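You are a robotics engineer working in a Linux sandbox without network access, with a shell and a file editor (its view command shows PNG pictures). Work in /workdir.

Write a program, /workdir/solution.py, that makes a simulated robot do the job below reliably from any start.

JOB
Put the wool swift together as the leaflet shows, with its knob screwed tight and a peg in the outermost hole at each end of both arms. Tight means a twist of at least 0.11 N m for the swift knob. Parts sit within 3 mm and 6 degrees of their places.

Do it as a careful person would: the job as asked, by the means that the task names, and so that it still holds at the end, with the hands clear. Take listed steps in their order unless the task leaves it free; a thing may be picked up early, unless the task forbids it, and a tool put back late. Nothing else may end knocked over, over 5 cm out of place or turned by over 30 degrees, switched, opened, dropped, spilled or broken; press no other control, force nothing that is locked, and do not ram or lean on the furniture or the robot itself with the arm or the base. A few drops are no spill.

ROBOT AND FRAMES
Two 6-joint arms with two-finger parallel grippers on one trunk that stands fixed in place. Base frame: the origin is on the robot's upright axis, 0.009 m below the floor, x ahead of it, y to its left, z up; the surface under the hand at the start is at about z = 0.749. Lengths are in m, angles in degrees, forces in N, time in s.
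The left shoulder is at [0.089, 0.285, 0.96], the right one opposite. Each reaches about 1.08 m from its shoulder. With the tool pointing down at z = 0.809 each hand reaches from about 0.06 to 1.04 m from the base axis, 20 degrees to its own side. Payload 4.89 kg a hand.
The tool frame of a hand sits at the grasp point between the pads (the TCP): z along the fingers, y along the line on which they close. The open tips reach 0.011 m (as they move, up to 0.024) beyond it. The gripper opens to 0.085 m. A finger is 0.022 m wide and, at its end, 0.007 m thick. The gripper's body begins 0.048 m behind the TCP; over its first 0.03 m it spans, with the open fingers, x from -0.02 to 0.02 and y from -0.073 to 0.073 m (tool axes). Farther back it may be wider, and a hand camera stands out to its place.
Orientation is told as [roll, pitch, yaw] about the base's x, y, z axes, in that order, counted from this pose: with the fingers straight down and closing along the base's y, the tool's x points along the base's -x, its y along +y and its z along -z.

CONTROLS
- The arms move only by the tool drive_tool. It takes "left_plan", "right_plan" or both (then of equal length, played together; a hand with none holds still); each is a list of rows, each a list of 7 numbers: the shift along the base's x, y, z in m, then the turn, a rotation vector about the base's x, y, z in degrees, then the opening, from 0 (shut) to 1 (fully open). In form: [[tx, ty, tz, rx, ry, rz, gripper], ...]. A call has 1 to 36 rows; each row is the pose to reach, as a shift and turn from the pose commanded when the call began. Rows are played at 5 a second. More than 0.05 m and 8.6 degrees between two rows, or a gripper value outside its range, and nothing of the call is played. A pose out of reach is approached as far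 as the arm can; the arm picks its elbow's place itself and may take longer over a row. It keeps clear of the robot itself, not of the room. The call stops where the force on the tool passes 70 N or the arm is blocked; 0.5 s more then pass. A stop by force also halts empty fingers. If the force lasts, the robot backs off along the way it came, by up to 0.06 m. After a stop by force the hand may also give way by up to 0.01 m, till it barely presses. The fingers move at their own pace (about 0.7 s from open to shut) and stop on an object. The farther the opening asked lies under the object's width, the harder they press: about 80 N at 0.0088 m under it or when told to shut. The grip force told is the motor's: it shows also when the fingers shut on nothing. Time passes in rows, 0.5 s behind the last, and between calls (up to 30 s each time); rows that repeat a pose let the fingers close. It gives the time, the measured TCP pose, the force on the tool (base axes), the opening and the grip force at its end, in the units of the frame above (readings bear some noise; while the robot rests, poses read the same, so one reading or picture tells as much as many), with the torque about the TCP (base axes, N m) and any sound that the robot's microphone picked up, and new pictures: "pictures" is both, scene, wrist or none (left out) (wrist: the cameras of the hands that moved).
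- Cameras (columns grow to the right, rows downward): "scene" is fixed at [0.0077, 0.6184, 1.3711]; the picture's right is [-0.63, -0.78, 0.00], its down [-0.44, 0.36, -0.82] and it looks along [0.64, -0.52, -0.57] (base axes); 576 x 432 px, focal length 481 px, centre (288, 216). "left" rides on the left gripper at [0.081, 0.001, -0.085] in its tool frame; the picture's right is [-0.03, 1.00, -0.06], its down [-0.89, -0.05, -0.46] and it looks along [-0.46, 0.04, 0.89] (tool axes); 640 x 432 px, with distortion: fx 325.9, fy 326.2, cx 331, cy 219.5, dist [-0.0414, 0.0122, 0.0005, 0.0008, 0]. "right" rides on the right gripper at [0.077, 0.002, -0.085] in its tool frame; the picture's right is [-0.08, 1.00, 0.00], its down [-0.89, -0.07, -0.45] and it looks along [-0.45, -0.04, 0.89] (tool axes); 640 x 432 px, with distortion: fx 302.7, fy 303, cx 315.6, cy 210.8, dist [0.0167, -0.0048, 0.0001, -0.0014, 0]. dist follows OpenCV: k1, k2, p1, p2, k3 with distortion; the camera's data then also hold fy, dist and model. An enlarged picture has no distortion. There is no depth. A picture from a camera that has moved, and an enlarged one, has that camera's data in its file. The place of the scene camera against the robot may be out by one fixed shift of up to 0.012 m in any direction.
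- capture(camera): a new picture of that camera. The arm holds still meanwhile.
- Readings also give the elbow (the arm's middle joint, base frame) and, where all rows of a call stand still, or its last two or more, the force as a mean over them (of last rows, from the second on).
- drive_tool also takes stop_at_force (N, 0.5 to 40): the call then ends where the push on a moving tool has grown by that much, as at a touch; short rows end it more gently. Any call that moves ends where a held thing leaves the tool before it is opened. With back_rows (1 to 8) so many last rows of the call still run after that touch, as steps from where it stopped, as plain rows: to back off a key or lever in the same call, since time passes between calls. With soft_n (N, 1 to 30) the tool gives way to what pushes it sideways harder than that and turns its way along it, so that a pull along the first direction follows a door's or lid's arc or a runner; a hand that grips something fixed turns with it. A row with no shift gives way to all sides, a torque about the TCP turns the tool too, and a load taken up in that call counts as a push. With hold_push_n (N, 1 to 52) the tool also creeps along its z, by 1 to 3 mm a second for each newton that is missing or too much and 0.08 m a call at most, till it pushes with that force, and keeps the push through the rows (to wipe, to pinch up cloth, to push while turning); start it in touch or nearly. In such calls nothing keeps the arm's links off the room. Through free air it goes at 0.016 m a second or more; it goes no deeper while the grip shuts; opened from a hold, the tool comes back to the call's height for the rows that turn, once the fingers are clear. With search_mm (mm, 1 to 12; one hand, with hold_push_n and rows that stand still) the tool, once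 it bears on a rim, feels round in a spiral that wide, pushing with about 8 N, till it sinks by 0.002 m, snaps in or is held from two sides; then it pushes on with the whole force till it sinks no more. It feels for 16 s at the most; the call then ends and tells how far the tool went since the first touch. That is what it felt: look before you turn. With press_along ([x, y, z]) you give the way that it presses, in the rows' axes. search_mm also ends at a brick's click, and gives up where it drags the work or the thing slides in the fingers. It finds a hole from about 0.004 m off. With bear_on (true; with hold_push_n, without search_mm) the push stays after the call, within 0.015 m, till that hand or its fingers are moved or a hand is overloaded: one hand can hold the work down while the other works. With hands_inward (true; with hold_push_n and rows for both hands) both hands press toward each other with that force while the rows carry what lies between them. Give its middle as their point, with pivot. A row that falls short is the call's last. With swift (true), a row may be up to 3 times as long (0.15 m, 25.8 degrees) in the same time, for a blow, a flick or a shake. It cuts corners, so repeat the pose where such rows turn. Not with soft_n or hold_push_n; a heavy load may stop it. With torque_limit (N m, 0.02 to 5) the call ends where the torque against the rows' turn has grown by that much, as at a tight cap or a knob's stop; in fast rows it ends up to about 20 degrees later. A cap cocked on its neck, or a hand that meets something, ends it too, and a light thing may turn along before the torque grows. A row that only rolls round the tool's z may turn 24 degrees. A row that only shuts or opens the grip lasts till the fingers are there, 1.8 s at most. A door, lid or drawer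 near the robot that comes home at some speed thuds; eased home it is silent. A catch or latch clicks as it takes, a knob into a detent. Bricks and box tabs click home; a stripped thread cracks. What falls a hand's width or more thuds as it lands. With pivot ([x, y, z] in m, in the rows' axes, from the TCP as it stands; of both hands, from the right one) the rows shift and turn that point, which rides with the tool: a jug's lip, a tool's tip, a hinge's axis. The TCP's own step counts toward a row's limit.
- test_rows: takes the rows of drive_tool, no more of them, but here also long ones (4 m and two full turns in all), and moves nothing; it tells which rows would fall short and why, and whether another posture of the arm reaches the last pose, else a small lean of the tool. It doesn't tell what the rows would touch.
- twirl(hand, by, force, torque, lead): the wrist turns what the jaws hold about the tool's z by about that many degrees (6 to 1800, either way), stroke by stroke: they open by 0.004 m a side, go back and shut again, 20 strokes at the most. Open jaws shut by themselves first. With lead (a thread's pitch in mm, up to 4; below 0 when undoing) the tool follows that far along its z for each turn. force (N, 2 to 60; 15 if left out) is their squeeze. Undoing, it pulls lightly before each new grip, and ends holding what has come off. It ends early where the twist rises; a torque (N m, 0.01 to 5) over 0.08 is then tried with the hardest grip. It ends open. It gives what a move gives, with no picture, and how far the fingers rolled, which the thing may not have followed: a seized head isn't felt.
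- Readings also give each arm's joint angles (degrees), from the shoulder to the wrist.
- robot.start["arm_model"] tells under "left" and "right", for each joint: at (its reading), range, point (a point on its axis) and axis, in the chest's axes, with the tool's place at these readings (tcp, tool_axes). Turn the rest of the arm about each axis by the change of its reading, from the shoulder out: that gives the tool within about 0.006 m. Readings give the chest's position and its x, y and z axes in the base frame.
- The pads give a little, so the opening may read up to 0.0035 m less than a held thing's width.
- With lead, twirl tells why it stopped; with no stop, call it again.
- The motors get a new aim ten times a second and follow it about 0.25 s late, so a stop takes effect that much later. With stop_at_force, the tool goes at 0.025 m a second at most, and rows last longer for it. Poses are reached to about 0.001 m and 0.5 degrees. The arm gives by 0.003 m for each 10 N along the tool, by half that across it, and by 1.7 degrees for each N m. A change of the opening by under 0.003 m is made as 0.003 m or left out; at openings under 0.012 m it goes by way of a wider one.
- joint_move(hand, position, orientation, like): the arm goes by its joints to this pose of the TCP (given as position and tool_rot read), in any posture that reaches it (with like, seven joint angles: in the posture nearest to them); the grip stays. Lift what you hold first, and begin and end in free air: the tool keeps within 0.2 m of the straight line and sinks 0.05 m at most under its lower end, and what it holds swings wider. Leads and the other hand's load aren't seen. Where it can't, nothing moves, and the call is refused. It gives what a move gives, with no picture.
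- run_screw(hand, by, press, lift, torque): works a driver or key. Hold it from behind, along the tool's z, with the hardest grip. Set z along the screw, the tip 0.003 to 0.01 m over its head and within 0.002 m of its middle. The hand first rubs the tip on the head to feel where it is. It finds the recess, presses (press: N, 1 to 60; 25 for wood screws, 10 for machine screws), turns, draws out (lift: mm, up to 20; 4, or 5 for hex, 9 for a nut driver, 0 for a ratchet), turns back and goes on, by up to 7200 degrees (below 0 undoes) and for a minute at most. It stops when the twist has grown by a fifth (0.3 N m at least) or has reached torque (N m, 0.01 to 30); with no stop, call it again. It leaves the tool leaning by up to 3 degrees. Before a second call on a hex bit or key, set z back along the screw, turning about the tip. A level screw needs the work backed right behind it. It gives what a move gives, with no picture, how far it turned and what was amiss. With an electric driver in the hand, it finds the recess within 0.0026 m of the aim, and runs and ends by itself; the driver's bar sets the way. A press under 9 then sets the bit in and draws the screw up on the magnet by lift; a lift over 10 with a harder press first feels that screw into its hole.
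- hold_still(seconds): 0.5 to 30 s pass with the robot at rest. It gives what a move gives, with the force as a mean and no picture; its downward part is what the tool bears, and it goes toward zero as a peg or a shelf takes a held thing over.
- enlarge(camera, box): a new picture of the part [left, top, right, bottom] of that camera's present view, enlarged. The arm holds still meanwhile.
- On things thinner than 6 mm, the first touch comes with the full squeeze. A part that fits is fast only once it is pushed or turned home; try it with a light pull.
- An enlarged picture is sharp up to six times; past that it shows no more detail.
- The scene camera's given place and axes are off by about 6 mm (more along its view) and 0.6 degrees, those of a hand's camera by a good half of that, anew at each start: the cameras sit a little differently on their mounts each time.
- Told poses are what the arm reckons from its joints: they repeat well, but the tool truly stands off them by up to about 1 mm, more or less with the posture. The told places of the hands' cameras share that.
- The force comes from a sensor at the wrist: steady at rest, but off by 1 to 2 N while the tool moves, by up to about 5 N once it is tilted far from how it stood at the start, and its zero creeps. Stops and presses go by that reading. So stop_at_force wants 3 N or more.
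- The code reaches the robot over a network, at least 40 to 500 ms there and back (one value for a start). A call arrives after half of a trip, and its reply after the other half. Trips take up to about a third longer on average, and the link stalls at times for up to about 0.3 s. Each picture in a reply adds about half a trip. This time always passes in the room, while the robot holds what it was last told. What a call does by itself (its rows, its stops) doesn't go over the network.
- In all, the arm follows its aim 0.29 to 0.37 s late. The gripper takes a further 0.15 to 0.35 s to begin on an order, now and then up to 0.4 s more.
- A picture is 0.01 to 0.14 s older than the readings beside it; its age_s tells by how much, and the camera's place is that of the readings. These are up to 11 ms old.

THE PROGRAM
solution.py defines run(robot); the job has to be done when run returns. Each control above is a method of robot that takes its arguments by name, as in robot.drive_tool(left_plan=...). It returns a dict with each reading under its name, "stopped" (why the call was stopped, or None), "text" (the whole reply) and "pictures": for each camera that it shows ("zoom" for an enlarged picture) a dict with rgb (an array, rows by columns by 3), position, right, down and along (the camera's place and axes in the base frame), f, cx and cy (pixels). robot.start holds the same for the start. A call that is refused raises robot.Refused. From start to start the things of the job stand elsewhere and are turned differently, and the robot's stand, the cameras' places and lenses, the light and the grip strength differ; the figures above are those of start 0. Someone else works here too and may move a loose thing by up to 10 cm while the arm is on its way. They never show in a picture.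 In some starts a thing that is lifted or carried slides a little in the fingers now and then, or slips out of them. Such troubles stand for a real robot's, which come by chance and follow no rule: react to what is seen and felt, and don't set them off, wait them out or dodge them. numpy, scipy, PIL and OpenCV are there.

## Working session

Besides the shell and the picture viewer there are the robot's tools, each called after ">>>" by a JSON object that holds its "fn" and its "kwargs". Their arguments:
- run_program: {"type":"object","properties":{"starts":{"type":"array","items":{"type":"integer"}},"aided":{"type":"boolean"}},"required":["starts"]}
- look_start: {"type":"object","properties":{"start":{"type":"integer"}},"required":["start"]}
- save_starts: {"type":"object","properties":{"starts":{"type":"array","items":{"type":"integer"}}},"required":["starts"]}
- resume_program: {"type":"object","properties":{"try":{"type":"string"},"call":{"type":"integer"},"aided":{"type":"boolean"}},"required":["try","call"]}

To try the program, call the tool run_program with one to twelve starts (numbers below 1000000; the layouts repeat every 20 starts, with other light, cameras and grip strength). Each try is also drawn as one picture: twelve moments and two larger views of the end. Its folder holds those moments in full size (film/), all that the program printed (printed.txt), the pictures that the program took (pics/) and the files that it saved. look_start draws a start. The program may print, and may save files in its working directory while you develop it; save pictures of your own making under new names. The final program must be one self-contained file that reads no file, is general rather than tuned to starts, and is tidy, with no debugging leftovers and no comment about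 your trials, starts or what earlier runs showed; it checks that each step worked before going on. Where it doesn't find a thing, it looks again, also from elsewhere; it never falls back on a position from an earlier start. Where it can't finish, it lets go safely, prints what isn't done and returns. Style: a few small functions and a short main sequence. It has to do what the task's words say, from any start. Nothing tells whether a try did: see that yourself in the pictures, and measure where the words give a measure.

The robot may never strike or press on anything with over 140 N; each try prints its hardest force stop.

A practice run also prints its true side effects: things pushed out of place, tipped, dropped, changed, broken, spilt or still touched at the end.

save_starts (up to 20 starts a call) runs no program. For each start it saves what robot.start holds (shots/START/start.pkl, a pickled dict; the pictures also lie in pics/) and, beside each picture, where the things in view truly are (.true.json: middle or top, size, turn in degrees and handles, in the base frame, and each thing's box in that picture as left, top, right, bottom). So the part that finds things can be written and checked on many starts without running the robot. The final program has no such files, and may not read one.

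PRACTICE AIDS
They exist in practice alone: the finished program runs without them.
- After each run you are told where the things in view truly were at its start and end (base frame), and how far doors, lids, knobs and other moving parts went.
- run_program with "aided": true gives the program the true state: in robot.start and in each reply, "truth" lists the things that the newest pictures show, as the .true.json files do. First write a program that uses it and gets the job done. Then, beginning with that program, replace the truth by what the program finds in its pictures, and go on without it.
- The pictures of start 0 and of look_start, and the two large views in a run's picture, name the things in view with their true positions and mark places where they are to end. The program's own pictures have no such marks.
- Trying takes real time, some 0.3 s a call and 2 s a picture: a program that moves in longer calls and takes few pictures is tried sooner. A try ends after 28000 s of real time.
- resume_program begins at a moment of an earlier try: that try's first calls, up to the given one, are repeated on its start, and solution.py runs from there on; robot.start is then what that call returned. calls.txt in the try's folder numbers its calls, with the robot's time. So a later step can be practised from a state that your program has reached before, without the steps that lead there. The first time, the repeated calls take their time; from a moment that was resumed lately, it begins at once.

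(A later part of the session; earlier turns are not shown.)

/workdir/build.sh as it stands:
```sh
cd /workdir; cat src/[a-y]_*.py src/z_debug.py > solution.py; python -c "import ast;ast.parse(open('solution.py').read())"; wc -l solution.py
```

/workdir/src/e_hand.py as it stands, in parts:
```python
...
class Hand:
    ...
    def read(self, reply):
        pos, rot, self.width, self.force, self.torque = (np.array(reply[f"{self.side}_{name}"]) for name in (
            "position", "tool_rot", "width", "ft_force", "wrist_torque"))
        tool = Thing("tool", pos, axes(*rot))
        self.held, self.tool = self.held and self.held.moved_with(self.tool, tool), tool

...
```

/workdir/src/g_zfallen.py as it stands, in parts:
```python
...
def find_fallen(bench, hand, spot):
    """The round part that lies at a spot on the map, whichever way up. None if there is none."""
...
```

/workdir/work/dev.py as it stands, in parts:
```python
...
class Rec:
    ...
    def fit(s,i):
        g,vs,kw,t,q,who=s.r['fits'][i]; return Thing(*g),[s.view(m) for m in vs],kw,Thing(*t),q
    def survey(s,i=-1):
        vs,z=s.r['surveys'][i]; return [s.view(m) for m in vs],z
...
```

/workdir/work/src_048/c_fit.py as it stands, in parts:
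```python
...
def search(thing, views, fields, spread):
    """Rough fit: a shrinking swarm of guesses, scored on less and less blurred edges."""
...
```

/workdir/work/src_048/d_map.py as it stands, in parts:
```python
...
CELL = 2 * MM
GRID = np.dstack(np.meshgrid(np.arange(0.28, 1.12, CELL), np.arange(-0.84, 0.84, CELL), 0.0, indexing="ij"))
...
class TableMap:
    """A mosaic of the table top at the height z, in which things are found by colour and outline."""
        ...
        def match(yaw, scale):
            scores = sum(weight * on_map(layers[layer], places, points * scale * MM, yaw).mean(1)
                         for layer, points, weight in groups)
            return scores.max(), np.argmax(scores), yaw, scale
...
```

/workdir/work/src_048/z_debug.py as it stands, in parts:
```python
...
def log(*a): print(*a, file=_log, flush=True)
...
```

```bash
cd /workdir && sed -n 366,376p runs/050_start125/log.txt | cut -c1-200; cat work/show.py; cat work/dev.py; ls runs/050_start125/pics | grep -E "^33[5-9]"
```

```text
  MAP knob [ 0.6351 -0.336   0.7543] yaw 3 score 0.90
== add_part call 334
== locate washer washer call 334
 335  640.0 l n=17 [0.7939 0.1703 0.8873] [-0.1, 0.2, -86.9] w45.6 F [-0.1  0.   0. ] Tz -0.01  
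 337  642.1 l n=5 [0.9257 0.177  0.8876] [-0.1, 0.2, -87.5] w45.6 F [0.4 0.1 0. ] Tz -0.01  
  FIT 74 washer n=2 q=0.29 [0.8584 0.1882 0.7534] d [-0.7  0.3  0. ] r [0. 0. 0.] yaw 2.7 s 0.926
  FIT 75 washer n=2 q=0.15 [0.8557 0.1854 0.7386] d [-3.3 -2.6  0.1] r [0. 0. 0.] yaw 0.0 s 0.926
  MAP fallen washer [ 0.9394 -0.2233  0.7571] yaw 128 score 0.60
== find_fallen right fallen washer call 338
 339  646.0 l n=7 [0.8869 0.1883 1.0304] [-0.1, 0.2, -87.5] w45.6 F [ 0.2 -0.5 -0.1] Tz 0.0  
 340  650.2 l n=17 [0.4198 0.6002 1.0797] [0.0, -0.3, -0.1] w45.6 F [ 0.3 -0.7 -0.3] Tz 0.0  
exec(open('/workdir/work/dev.py').read())
ims=[]; cols=int(os.environ.get('C',4)); w=int(os.environ.get('W',480))
for a in sys.argv[1:]:
    if '_' in a: R=Rec(a); continue
    g,vs,kw,t,q=R.fit(int(a))
    if os.environ.get('REFIT'): t,q=fit(g,vs,**kw)
    ims+=[label(overlay(v,*([] if os.environ.get('RAW') else [t]),gain=1.4),'%s %s %.2f'%(a,t.kind,q)) for v in vs]
sheet(ims,'o',cols,w)
import json,glob,os,sys,pickle,time
from PIL import Image
for f in sorted(glob.glob('/workdir/src/[a-y]_*.py')): exec(compile(open(f).read(),f,'exec'))
np.set_printoptions(precision=4,suppress=True,linewidth=160)
def load(path,mount=None):
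    p=json.load(open(path[:-4]+'.json')); p={k:(np.array(v) if isinstance(v,list) else v) for k,v in p.items()}
    p['rgb']=np.array(Image.open(path).convert('RGB')); return View(p,np.zeros(6) if mount is None else mount)
def overlay(view,*things,gain=1):
    im=np.clip(255*(view.rgb/255.)**(1/gain),0,255).astype(np.uint8).copy()
    for t,c in zip(things,[(255,255,0),(255,0,255),(0,255,255)]):
        for p in outline(t,view)[0]: cv2.circle(im,tuple(int(round(x*8)) for x in p),9,c,-1,cv2.LINE_AA,3)
    return im
def sheet(ims,name,cols=3,w=640):
    ims=[cv2.resize(i,(w,w*435//640),interpolation=cv2.INTER_AREA) for i in ims]
    while len(ims)%cols: ims.append(ims[0]*0)
    Image.fromarray(np.vstack([np.hstack(ims[i:i+cols]) for i in range(0,len(ims),cols)])).save('/workdir/work/'+name+'.png')
class Rec:
    def __init__(s,run):
        s.run=glob.glob('/workdir/runs/'+run)[0] if not run.startswith('/') else run
        s.r=pickle.load(open(s.run+'/rec.pkl','rb')); s.idx={}
        for f in sorted(glob.glob(s.run+'/pics/*.json')):
            if f.endswith('true.json'): continue
            j=json.load(open(f)); s.idx[s.key(j)]=f[:-5]+'.png'
    def key(s,j): return tuple(np.round([*j['position'],*j['along'],j['cx'],j['cy'],j.get('age_s',0)],4))
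    def view(s,m):
        v=load(s.idx[s.key(m[0])],m[1].copy()); v.rgb=v.rgb[:m[2]]; return v
    def fit(s,i):
        g,vs,kw,t,q,who=s.r['fits'][i]; return Thing(*g),[s.view(m) for m in vs],kw,Thing(*t),q
    def survey(s,i=-1):
        vs,z=s.r['surveys'][i]; return [s.view(m) for m in vs],z
def label(im,t): cv2.putText(im,t,(8,30),0,0.9,(0,255,255),2); return im
336_right.json
336_right.png
```

```bash
cd /workdir && RAW=1 C=3 python work/show.py 050_start125 73 74 && echo ok
```

```text
ok
```

View /workdir/work/o.png

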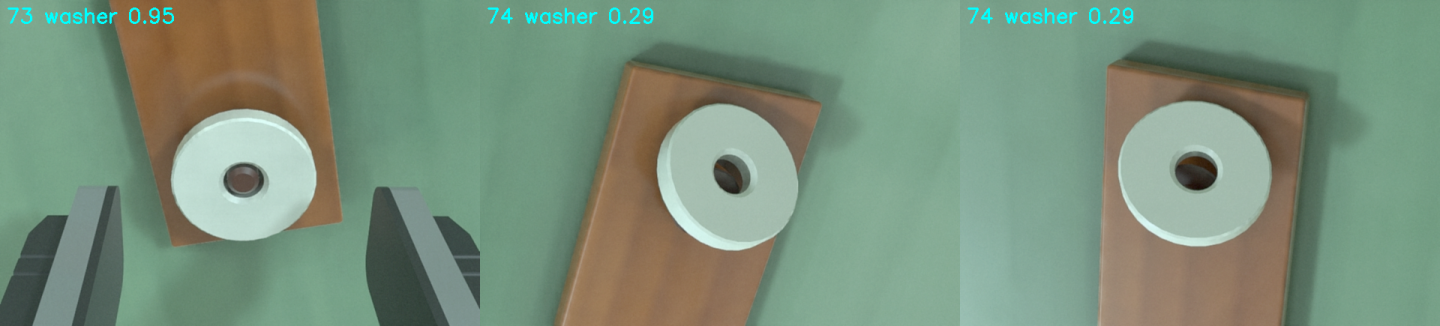

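```bash
cd /workdir && cat work/map.py; cat > work/busy.py <<'E'
exec(open('/workdir/work/dev.py').read())
ims=[]
for a in sys.argv[1:]:
    if '_' in a: R=Rec(a); continue
    vs,z=R.survey(int(a)); m=TableMap(vs,z)
    mask=np.zeros(GRID[::2,::2].shape[:2],bool)
    mask[tuple(np.rint((m.busy-GRID[0,0])/CELL/2).astype(int).T[:2])]=True
    big=ndimage.binary_opening(ndimage.binary_closing(mask,iterations=2),np.ones((18,18)))
    im=np.dstack([mask*120+big*100,m.layers['white'][::2,::2]*255,(m.inland[::2,::2]>0)*80]).astype(np.uint8)[::-1,::-1]
    ims.append(cv2.resize(im,None,fx=1.6,fy=1.6))
while len(ims)%2: ims.append(ims[0]*0)
Image.fromarray(np.vstack([np.hstack(ims[i:i+2]) for i in range(0,len(ims),2)])).save('/workdir/work/o.png')
E
python work/busy.py 050_start125 4 6 050_start123 1 050_start131 1 050_start126 1 050_start132 1
```

```text
exec(open('/workdir/work/dev.py').read())
def mosaic(views,z):
    c,w=map(np.array,zip(*(table_colours(v,z+0.015) for v in views)))
    return np.clip(np.exp(blend(c,w))*np.array([70,110,90]),0,255).astype(np.uint8)
def draw(im,t,col=(255,0,255),k=2):
    c=t.placed(np.array([(-1,-1,0),(1,-1,0),(1,1,0),(-1,1,0)])*t.size/2)
    cv2.polylines(im,[np.rint(((c-GRID[0,0])/CELL+0.5)[:,1::-1]*k).astype(np.int32)],True,col,1)
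if __name__=='__main__':
    r=Rec(sys.argv[1]); ims=[]
    for i in map(int,sys.argv[2:]):
        views,z=r.survey(i); ims.append(cv2.resize(mosaic(views,z),None,fx=1.5,fy=1.5)[::-1,::-1])
    Image.fromarray(np.vstack(ims)).save('/workdir/work/o.png')
```

View /workdir/work/o.png

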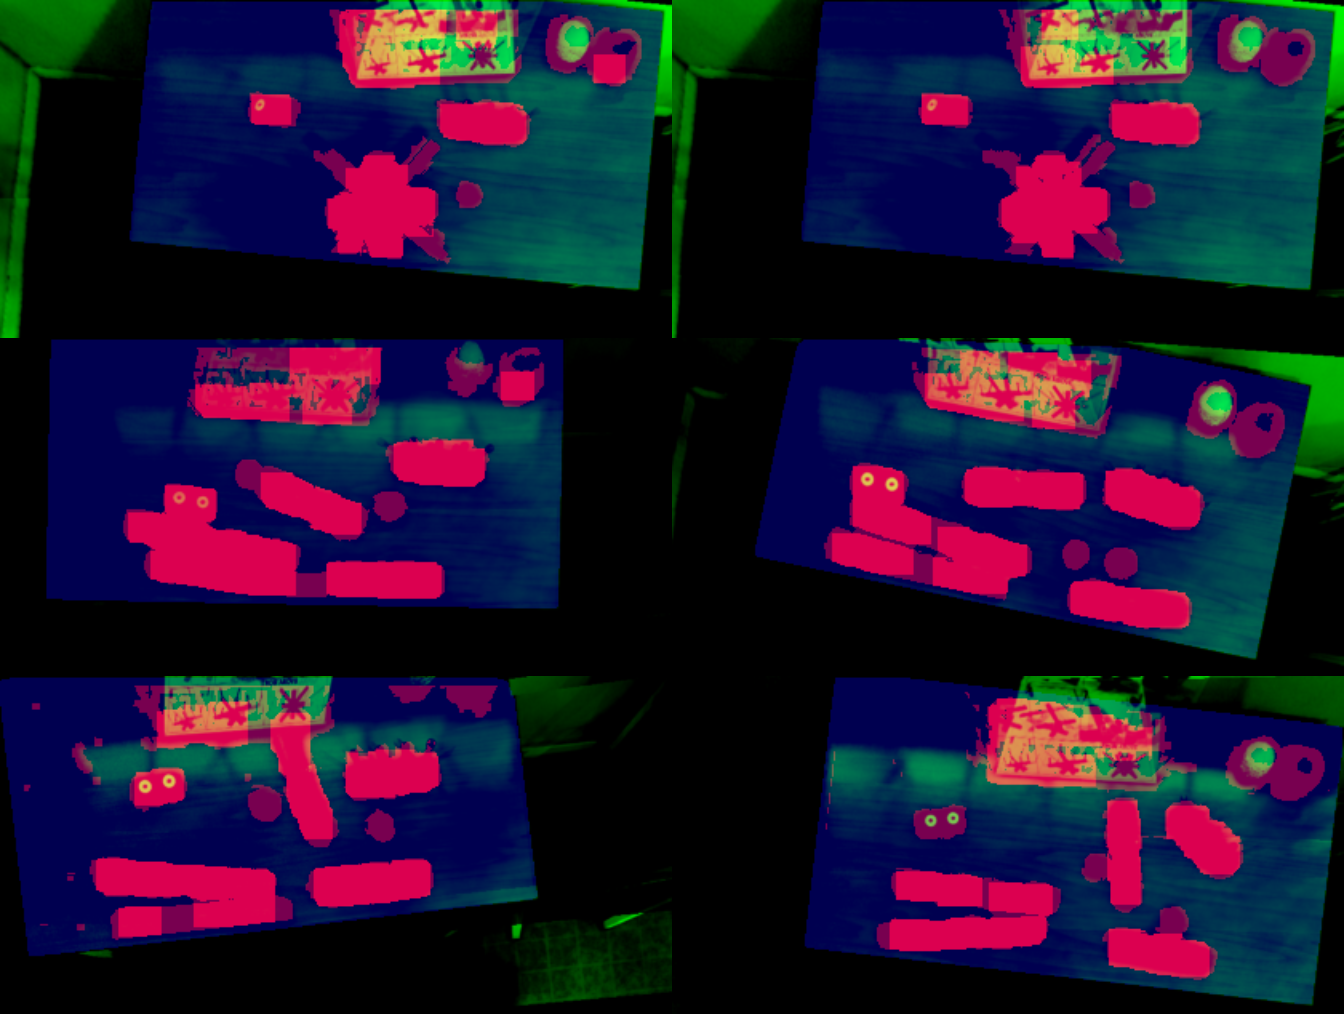

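```bash
cd /workdir && cat work/drop_hook.py; cat > work/slips.py <<'E'
import glob,re,sys
n=0
for d in sorted(glob.glob('/workdir/runs/0[3-9]*')):
    try: L=open(d+'/log.txt').read().split('\n')
    except: continue
    if any('DROP' in l for l in L): continue
    n+=1
    drives=[(i,l) for i,l in enumerate(L) if re.match(r' *\d+ +[\d.]+ [lr] n=',l)]
    for k,(i,l) in enumerate(drives):
        if 'left the tool' in l:
            j=max(x for x in range(i) if L[x].startswith('== fetch') or L[x].startswith('== take_fallen'))
            W=[(float(re.search(r' w([\d.]+)',m).group(1)),float(m.split()[1]),re.search(r'\[(.*?)\]',m).group(1)) for x,m in drives if j<x<=i and m.split()[2]==l.split()[2]]
            g=next((a for a in range(1,len(W)) if W[a][0]<W[a-1][0]-8 and W[a][0]>3 and abs(float(W[a][2].split()[2])-float(W[a-1][2].split()[2]))<0.003),0)
            p0,p1=[list(map(float,W[a][2].split())) for a in (g,-1)]
            fail='Not done' in open(d+'/printed.txt').read()
            print(d[14:],L[j][3:28],'calls',len(W)-1-g,'t %.0f'%(W[-1][1]-W[g][1]),'dxy %.2f dz %.2f'%(((p0[0]-p1[0])**2+(p0[1]-p1[1])**2)**.5,p1[2]-p0[2]),'FAIL'*fail)
print(n)
E
python work/slips.py | tail -70
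```

```text
_rise = Hand.rise
def _dropping_rise(self, z):
    if self.held and self.held.kind in _drops and traceback.extract_stack()[-2].name == "travel" and self.held.rot[2, 2] > 0.9:
        _drops.remove(self.held.kind); kind = self.held.kind; rng = np.random.default_rng(int(self.tool.pos[0] * 1e4))
        self.go(self.tool.changed(np.array([*rng.normal(size=2), rng.uniform(50, 110), 0, 0, 0, 0])), 0.025)
        self.release(); print("(dropped %s)" % kind)
        raise Slip(f"the {kind} slipped out of the fingers")
    _rise(self, z)
Hand.rise = _dropping_rise
033_start5067 fetch spacer spacer call  calls 1 t 2 dxy 0.00 dz 0.10 
033_start5099 fetch upper arm upper arm calls 1 t 2 dxy 0.00 dz 0.13 
036_start46 fetch spacer spacer call  calls 1 t 2 dxy 0.00 dz 0.15 
036_start5001 fetch spindle foot spindl calls 1 t 2 dxy 0.00 dz 0.13 FAIL
036_start5001 fetch washer washer call  calls 2 t 4 dxy 0.24 dz 0.14 FAIL
036_start5002 fetch lower arm lower arm calls 1 t 3 dxy 0.00 dz 0.18 FAIL
036_start5002 fetch upper arm upper arm calls 1 t 2 dxy 0.00 dz 0.14 FAIL
036_start5002 fetch upper arm upper arm calls 1 t 2 dxy 0.00 dz 0.13 FAIL
036_start5058 fetch washer washer call  calls 2 t 4 dxy 0.18 dz 0.14 FAIL
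039_start5001 fetch spacer spacer call  calls 1 t 2 dxy 0.00 dz 0.11 
040_start5001 fetch washer washer call  calls 2 t 4 dxy 0.21 dz 0.14 
040_start5012 fetch washer washer call  calls 2 t 5 dxy 0.37 dz 0.12 
040_start5012 fetch washer washer call  calls 1 t 2 dxy 0.00 dz 0.12 
040_start5013 fetch cross foot cross fo calls 1 t 1 dxy 0.00 dz 0.10 FAIL
040_start5015 fetch cross foot cross fo calls 1 t 2 dxy 0.00 dz 0.08 FAIL
040_start5015 fetch peg peg call 617 calls 2 t 8 dxy 0.38 dz 0.27 FAIL
040_start5019 fetch cross foot cross fo calls 1 t 2 dxy 0.00 dz 0.16 FAIL
040_start5058 fetch spindle foot spindl calls 1 t 2 dxy 0.00 dz 0.13 FAIL
040_start5058 take_fallen right peg 35  calls 1 t 2 dxy 0.00 dz 0.10 FAIL
041_start102 fetch lower arm lower arm calls 1 t 2 dxy 0.00 dz 0.09 
041_start107 fetch upper arm upper arm calls 1 t 2 dxy 0.00 dz 0.15 
041_start107 take_fallen right peg 0 c calls 3 t 13 dxy 0.30 dz 0.34 
041_start108 fetch spindle foot spindl calls 1 t 2 dxy 0.00 dz 0.14 
041_start108 fetch washer washer call  calls 2 t 4 dxy 0.17 dz 0.13 
041_start110 fetch washer washer call  calls 2 t 4 dxy 0.15 dz 0.13 
048_start101 fetch cross foot cross fo calls 6 t 20 dxy 0.36 dz 0.02 FAIL
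048_start101 take_fallen right peg 0 c calls 1 t 2 dxy 0.00 dz 0.15 FAIL
048_start117 fetch spindle foot spindl calls 1 t 2 dxy 0.00 dz 0.12 
048_start120 fetch upper arm upper arm calls 1 t 2 dxy 0.00 dz 0.12 
049_start107 fetch lower arm lower arm calls 1 t 2 dxy 0.00 dz 0.10 
049_start112 fetch cross foot cross fo calls 1 t 2 dxy 0.00 dz 0.16 FAIL
049_start112 fetch peg peg call 508 calls 2 t 5 dxy 0.26 dz 0.18 FAIL
049_start122 take_fallen left peg 35 c calls 1 t 2 dxy 0.00 dz 0.13 FAIL
049_start122 take_fallen left peg 35 c calls 1 t 2 dxy 0.00 dz 0.11 FAIL
049_start122 take_fallen left peg 35 c calls 11 t 24 dxy 0.26 dz 0.26 FAIL
049_start122 take_fallen left peg 35 c calls 1 t 2 dxy 0.00 dz 0.13 FAIL
049_start122 take_fallen left peg 0 ca calls 2 t 5 dxy 0.12 dz 0.31 FAIL
050_start101 fetch cross foot cross fo calls 1 t 2 dxy 0.00 dz 0.14 
050_start101 fetch spindle foot spindl calls 1 t 2 dxy 0.00 dz 0.14 
050_start125 fetch washer washer call  calls 1 t 2 dxy 0.00 dz 0.09 FAIL
050_start125 fetch washer washer call  calls 1 t 2 dxy 0.00 dz 0.12 FAIL
050_start132 fetch washer washer call  calls 1 t 2 dxy 0.00 dz 0.10 
94
```

```bash
cd /workdir && grep -n "^==\|TROUBLE" runs/049_start122/log.txt | grep -A3 "put_in_block" | cut -c1-140 | head -40; cat work/ed.py; cat work/brief.py; cat work/resume.py
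```

```text
1868:== put_in_block right call 1074
1877:== set_down right peg call 1079
1878:== put right peg 0.7698051162380627 call 1079
1905:== fetch peg peg call 1095
--
2042:== put_in_block left call 1163
2045:!! TROUBLE in put_in_block the peg slipped out of the fingers
2046:!! TROUBLE in stand_up the peg slipped out of the fingers
2047:!! TROUBLE in locate the peg slipped out of the fingers
2048:!! TROUBLE in set_peg the peg slipped out of the fingers
--
2204:== put_in_block left call 1251
2213:== set_down left peg call 1256
2214:== put left peg 0.7713405963167411 call 1256
2231:== let_go call 1263
--
2406:== put_in_block left call 1360
2409:!! TROUBLE in put_in_block the peg slipped out of the fingers
2410:!! TROUBLE in stand_up the peg slipped out of the fingers
2411:!! TROUBLE in locate the peg slipped out of the fingers
2412:!! TROUBLE in set_peg the peg slipped out of the fingers
--
2567:== put_in_block left call 1447
2575:== set_down left peg call 1452
2576:== put left peg 0.7709219588584384 call 1452
2593:== let_go call 1459
--
2755:== put_in_block left call 1546
2758:!! TROUBLE in put_in_block the peg slipped out of the fingers
2759:!! TROUBLE in stand_up the peg slipped out of the fingers
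2760:!! TROUBLE in locate the peg slipped out of the fingers
2761:!! TROUBLE in set_peg the peg slipped out of the fingers
--
3055:== put_in_block left call 1709
3064:== set_down left peg call 1714
3065:== put left peg 0.7705739263823966 call 1714
3082:== let_go call 1721
def sub(p,*pairs):
    p='/workdir/src/'+p; s=open(p).read()
    for a,b in pairs:
        if isinstance(a,tuple):
            i=s.index(a[0]); j=s.index(a[1],i) if a[1] else len(s); s=s[:i]+b+s[j:]
        else:
            assert s.count(a)==1,(p,a,s.count(a)); s=s.replace(a,b)
    open(p,'w').write(s)
"""brief.py RUN [from-call [to-call]] : compact log (best of consecutive fits, steps, stops)"""
import sys,re
run=sys.argv[1]; lo=int(sys.argv[2]) if len(sys.argv)>2 else 0; hi=int(sys.argv[3]) if len(sys.argv)>3 else 1e9
pat=sys.argv[4] if len(sys.argv)>4 else ''
call=0;t=0;grp=[];out=[]
def flush():
    global grp
    if grp:
        b=max(grp,key=lambda m:float(m[4])); 
        out.append("  %d t%.0f #%s %s q%s [%s] d[%s] y%s"%(call,t,b[1],b[2],b[4],' '.join(b[5].split()),' '.join(b[6].split()),b[8]))
    grp=[]
for l in open('/workdir/runs/%s/log.txt'%run):
    m=re.match(r"\s+FIT (\d+) (.*) n=(\d) q=(\S+) \[(.*?)\] d \[(.*?)\] r \[(.*?)\] yaw (\S+)",l)
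    ok=lo<=call<=hi
    if m:
        if ok:
            if grp and grp[0][2]!=m[2]: flush()
            grp.append(m)
        continue
    flush()
    m=re.match(r"\s*(\d+)\s+([\d.]+) [lr] n=",l)
    if m:
        call=int(m[1]);t=float(m[2])
        if ok and 'stopped' in l: out.append(' '.join(l.split())[:75]+' STOP')
    elif ok and not re.match("== (fetch|let_go|put) ",l): out.append(l.rstrip()[:110])
flush()
print('\n'.join(o for o in out if re.search(pat,o)))
"""usage: resume.py RUN CALL BODYFILE -> solution.py that restores the bench state and runs BODY(bench)"""
import sys,pickle,glob,os,numpy as np
st=pickle.load(open('/workdir/runs/%s/rec.pkl'%sys.argv[1],'rb'))['states']
print(list(st)); name,level,scale,mounts,swift,loose=st[int(sys.argv[2])]
T=lambda ts:[(k,p.tolist(),r.tolist(),float(s)) for k,p,r,s in ts]
os.system('sh /workdir/build.sh')
open('/workdir/solution.py','a').write('''
_bench_init = Bench.__init__
def _restored(self, robot):
    _bench_init(self, robot)
    self.level, self.scale = %r, %r
    for hand, mount in zip(self.hands, %r): hand.mount[:] = mount
    self.swift, self.loose = ([Thing(k, np.array(p), np.array(r), s) for k, p, r, s in ts] for ts in (%r, %r))
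    self.tight = len(self.swift) >= len(STACK)
Bench.__init__ = _restored
_counted_init = _Counted.__init__
def _resumed(self, robot):
    _counted_init(self, robot)
    self.start = {**robot.start, "pictures": {s: robot.capture(camera=s)["pictures"][s] for s in ("left", "right")}}
    self.start.setdefault("arm_model", %r)
_Counted.__init__ = _resumed
'''%(float(level),float(scale),[m.tolist() for m in mounts],T(swift),T(loose),
  {s:{"point":np.array(pickle.load(open(glob.glob('/workdir/shots/*/start.pkl')[0],'rb'))["arm_model"][s]["point"]).tolist()} for s in ("left","right")})+(open(sys.argv[3]).read() if len(sys.argv)>3 else ''))
```

```bash
cd /workdir && sed -n 2196,2232p runs/049_start122/log.txt | grep -v TRUTH | cut -c1-150; grep -E "^ *125[5-8]\b" runs/049_start122/calls.txt | cut -c1-250
```

```text
  FIT 778 peg n=2 q=0.45 [0.6375 0.5786 0.7494] d [-7.2 -0.8 -5.2] r [ 1.7  7.7 -0.1] yaw -60.6 s 0.992
  FIT 779 peg n=2 q=0.69 [0.5865 0.6646 0.7555] d [ 0.1 -0.   0. ] r [0. 0. 0.] yaw -59.8 s 0.992
== take_fallen left peg 35 call 1247
1248 2444.3 l n=15 [0.5975 0.6465 0.9608] [0.5, -35.1, -60.0] w31.9 F [-0.8 -0.1 -1.7] Tz -0.01  
1249 2452.4 l n=36 [0.5968 0.6467 0.7877] [0.0, -34.8, -59.7] w31.9 F [-0.2 -0.6 -1. ] Tz -0.03 {'stop_at_force': 5} 
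1250 2454.3 l n=5 [0.5972 0.6467 0.7756] [-0.5, -35.1, -59.9] w31.9 F [-0.3 -0.3 -1.6] Tz -0.03 {'stop_at_force': 5} 
1251 2456.5 l n=4 [0.5972 0.6467 0.7758] [-0.4, -35.1, -59.9] w12.7 F [-0.4 -0.2 -1.3] Tz -0.03  
== put_in_block left call 1251
1252 2459.9 l n=12 [0.5964 0.6467 1.0385] [-0.4, -35.0, -59.9] w12.7 F [-0.5 -0.3 -1.9] Tz -0.02  
1253 2465.8 l n=25 [ 0.595  -0.2487  1.0373] [0.2, -0.2, -36.1] w12.7 F [0.  0.2 0.1] Tz 0.01  
1255 2468.5 l n=7 [ 0.7364 -0.1057  1.0375] [0.1, 0.2, -36.1] w12.7 F [-0.6  0.3 -0.4] Tz -0.01  
  FIT 780 block end n=2 q=0.95 [ 0.7125 -0.2113  0.7713] d [ 7.  -1.7  1.1] r [0.  0.  0.1] yaw 76.4 s 0.992
== set_down left peg call 1256
== put left peg 0.7713405963167411 call 1256
1257 2470.8 l n=16 [ 0.6927 -0.09    1.0373] [-0.3, 10.8, -16.5] w12.7 F [0.1 0.3 0.2] Tz 0.01  
1258 2472.1 l n=36 [ 0.6908 -0.0915  1.032 ] [-0.3, 11.7, -14.4] w12.7 F [ 0.3  0.5 -0.2] Tz 0.05 {'stop_at_force': 5} 
1259 2473.3 l n=2 [ 0.6915 -0.094   1.0282] [-1.3, 11.8, -12.6] w12.7 F [-0.9 -0.3  0.2] Tz -0.01 {'stop_at_force': 5} 
  FIT 781 peg n=1 q=0.78 [ 0.6625 -0.0877  1.0292] d [-0.7 -0.   0.2] r [-0.  -0.4 -0. ] yaw -11.1 s 0.992
  FIT 782 peg n=1 q=0.76 [ 0.6625 -0.0877  1.0293] d [-0.7 -0.   0.3] r [-0.  -0.4 -0. ] yaw -11.1 s 0.992
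  FIT 783 peg n=1 q=0.70 [ 0.6625 -0.0877  1.0292] d [ 6.1 -0.3  7.5] r [-0.1 -0.6 -0. ] yaw -11.1 s 0.992
  FIT 784 peg n=1 q=0.70 [ 0.6627 -0.0877  1.0287] d [12.6 -0.5 14.4] r [-0.1 -0.8  0. ] yaw -11.1 s 0.992
1261 2475.7 l n=36 [ 0.691  -0.0959  1.0237] [-1.6, 12.9, -10.7] w12.7 F [-0.3  0.3  0.2] Tz 0.02 {'stop_at_force': 5} 
1262 2477.2 l n=3 [ 0.6925 -0.1012  1.0146] [-3.7, 13.9, -6.9] w12.7 F [-0.3  0.6 -0.1] Tz 0.02 {'stop_at_force': 5} 
1263 2477.2 l n=4 [ 0.6925 -0.1012  1.0146] [-3.7, 13.9, -6.9] w12.7 F [-0.3  0.6 -0.1] Tz 0.02  
== let_go call 1263
== set_down left peg call 1263
1255 2468.5 s drive_tool
1256 2468.7 s enlarge
1257 2470.8 s drive_tool
1258 2472.1 s drive_tool
```

```bash
cd /workdir && cp -r src work/src_050 && cat > work/t1.py <<'E'
exec(open('/workdir/work/dev.py').read())
R=Rec('050_start125'); g,vs,kw,t,q=R.fit(74)
class B: level=R.r['surveys'][-1][1]
print(B.level,g.pos)
side_views=lambda *a: vs
class H: easy_yaw=staticmethod(lambda p:0)
t0=time.time(); p=find_fallen(B,H,replace(g,kind='fallen washer')); print(p.pos,p.tilt,fit(p,vs)[1],time.time()-t0)
E
python work/t1.py
```

```text
0.7889547103206969 [0.859  0.188  0.7534]Traceback (most recent call last):
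  File "/workdir/work/t1.py", line 7, in <module>
    t0=time.time(); p=find_fallen(B,H,replace(g,kind='fallen washer')); print(p.pos,p.tilt,fit(p,vs)[1],time.time()-t0)
                                                                              ^^^^^
AttributeError: 'NoneType' object has no attribute 'pos'
```

```bash
cd /workdir && sed -i "s/R.r\['surveys'\]\[-1\]\[1\]/R.r['surveys'][1][1]/" work/t1.py && python work/t1.py
```

```text
0.733939321728557 [0.859  0.188  0.7534]
[0.8589 0.1899 0.7537] 38.6185701027223 0.8494623655913979 7.64307165145874
```

```bash
cd /workdir && ls work | tr '\n' ' '; grep -rl "def straighten_arms" work runs/*/solution.py 2>/dev/null | head -3; f=$(grep -rl "def straighten_arms" work runs 2>/dev/null | tail -1); [ -n "$f" ] && sed -n '/def straighten_arms/,/^$/p' $f; grep -l "straighten_arms" runs/*/log.txt | sed 's/_start.*//' | uniq -c
```

```text
body1.py brief.py busy.py cache.py col.pkl col.py col2.py col3.py col4.py col5.py col6.py col7.py col8.py collect.py d2.py d3.py d4.py d5.py dev.py drift.py drop_hook.py e30.py e31.py ed.py enters.py exp_cw.py exp_drop.py exp_head.py layouts.pkl lf.png lib0.py m0.pkl map.py maps miss.py mk.sh mos.png mos.py names.py o.png o1.png outl.py outl2.py p1.py pegs.py pegs2.py pegs3.py pegs4.py pegs5.py pics.py qs.py qstats.py resume.py resume_head.py sc0.png sc12.png sc18.png sc6.png show.py slips.py src_018 src_033 src_036 src_040 src_047 src_048 src_050 summ.py summ.txt t1.py t10.py t11.py t12.py t2.py t20.py t21.py t22.py t3.py t4.py t5.py t6.py t7.py t8.py t9.py two.py 
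```

```bash
cd /workdir && for d in runs/04[1-9]* runs/050*; do [ -f $d/printed.txt ] && grep -h "^Trouble" $d/printed.txt | head -1; done | sort | uniq -c | sort -rn
```

```text
      5 Trouble: the cross foot was not seen where it should be.
      3 Trouble: the washer slipped out of the fingers.
      3 Trouble: the spacer was not seen where it should be.
      3 Trouble: the cross foot slipped out of the fingers.
      2 Trouble: the upper arm slipped out of the fingers.
      2 Trouble: the lower arm slipped out of the fingers.
      1 Trouble: the spindle foot slipped out of the fingers.
      1 Trouble: the peg does not sit in its place.
      1 Trouble: the knob was not seen where it should be.
      1 Trouble: no peg was seen.
      1 Trouble: an arm's end was not seen where it should be.
```

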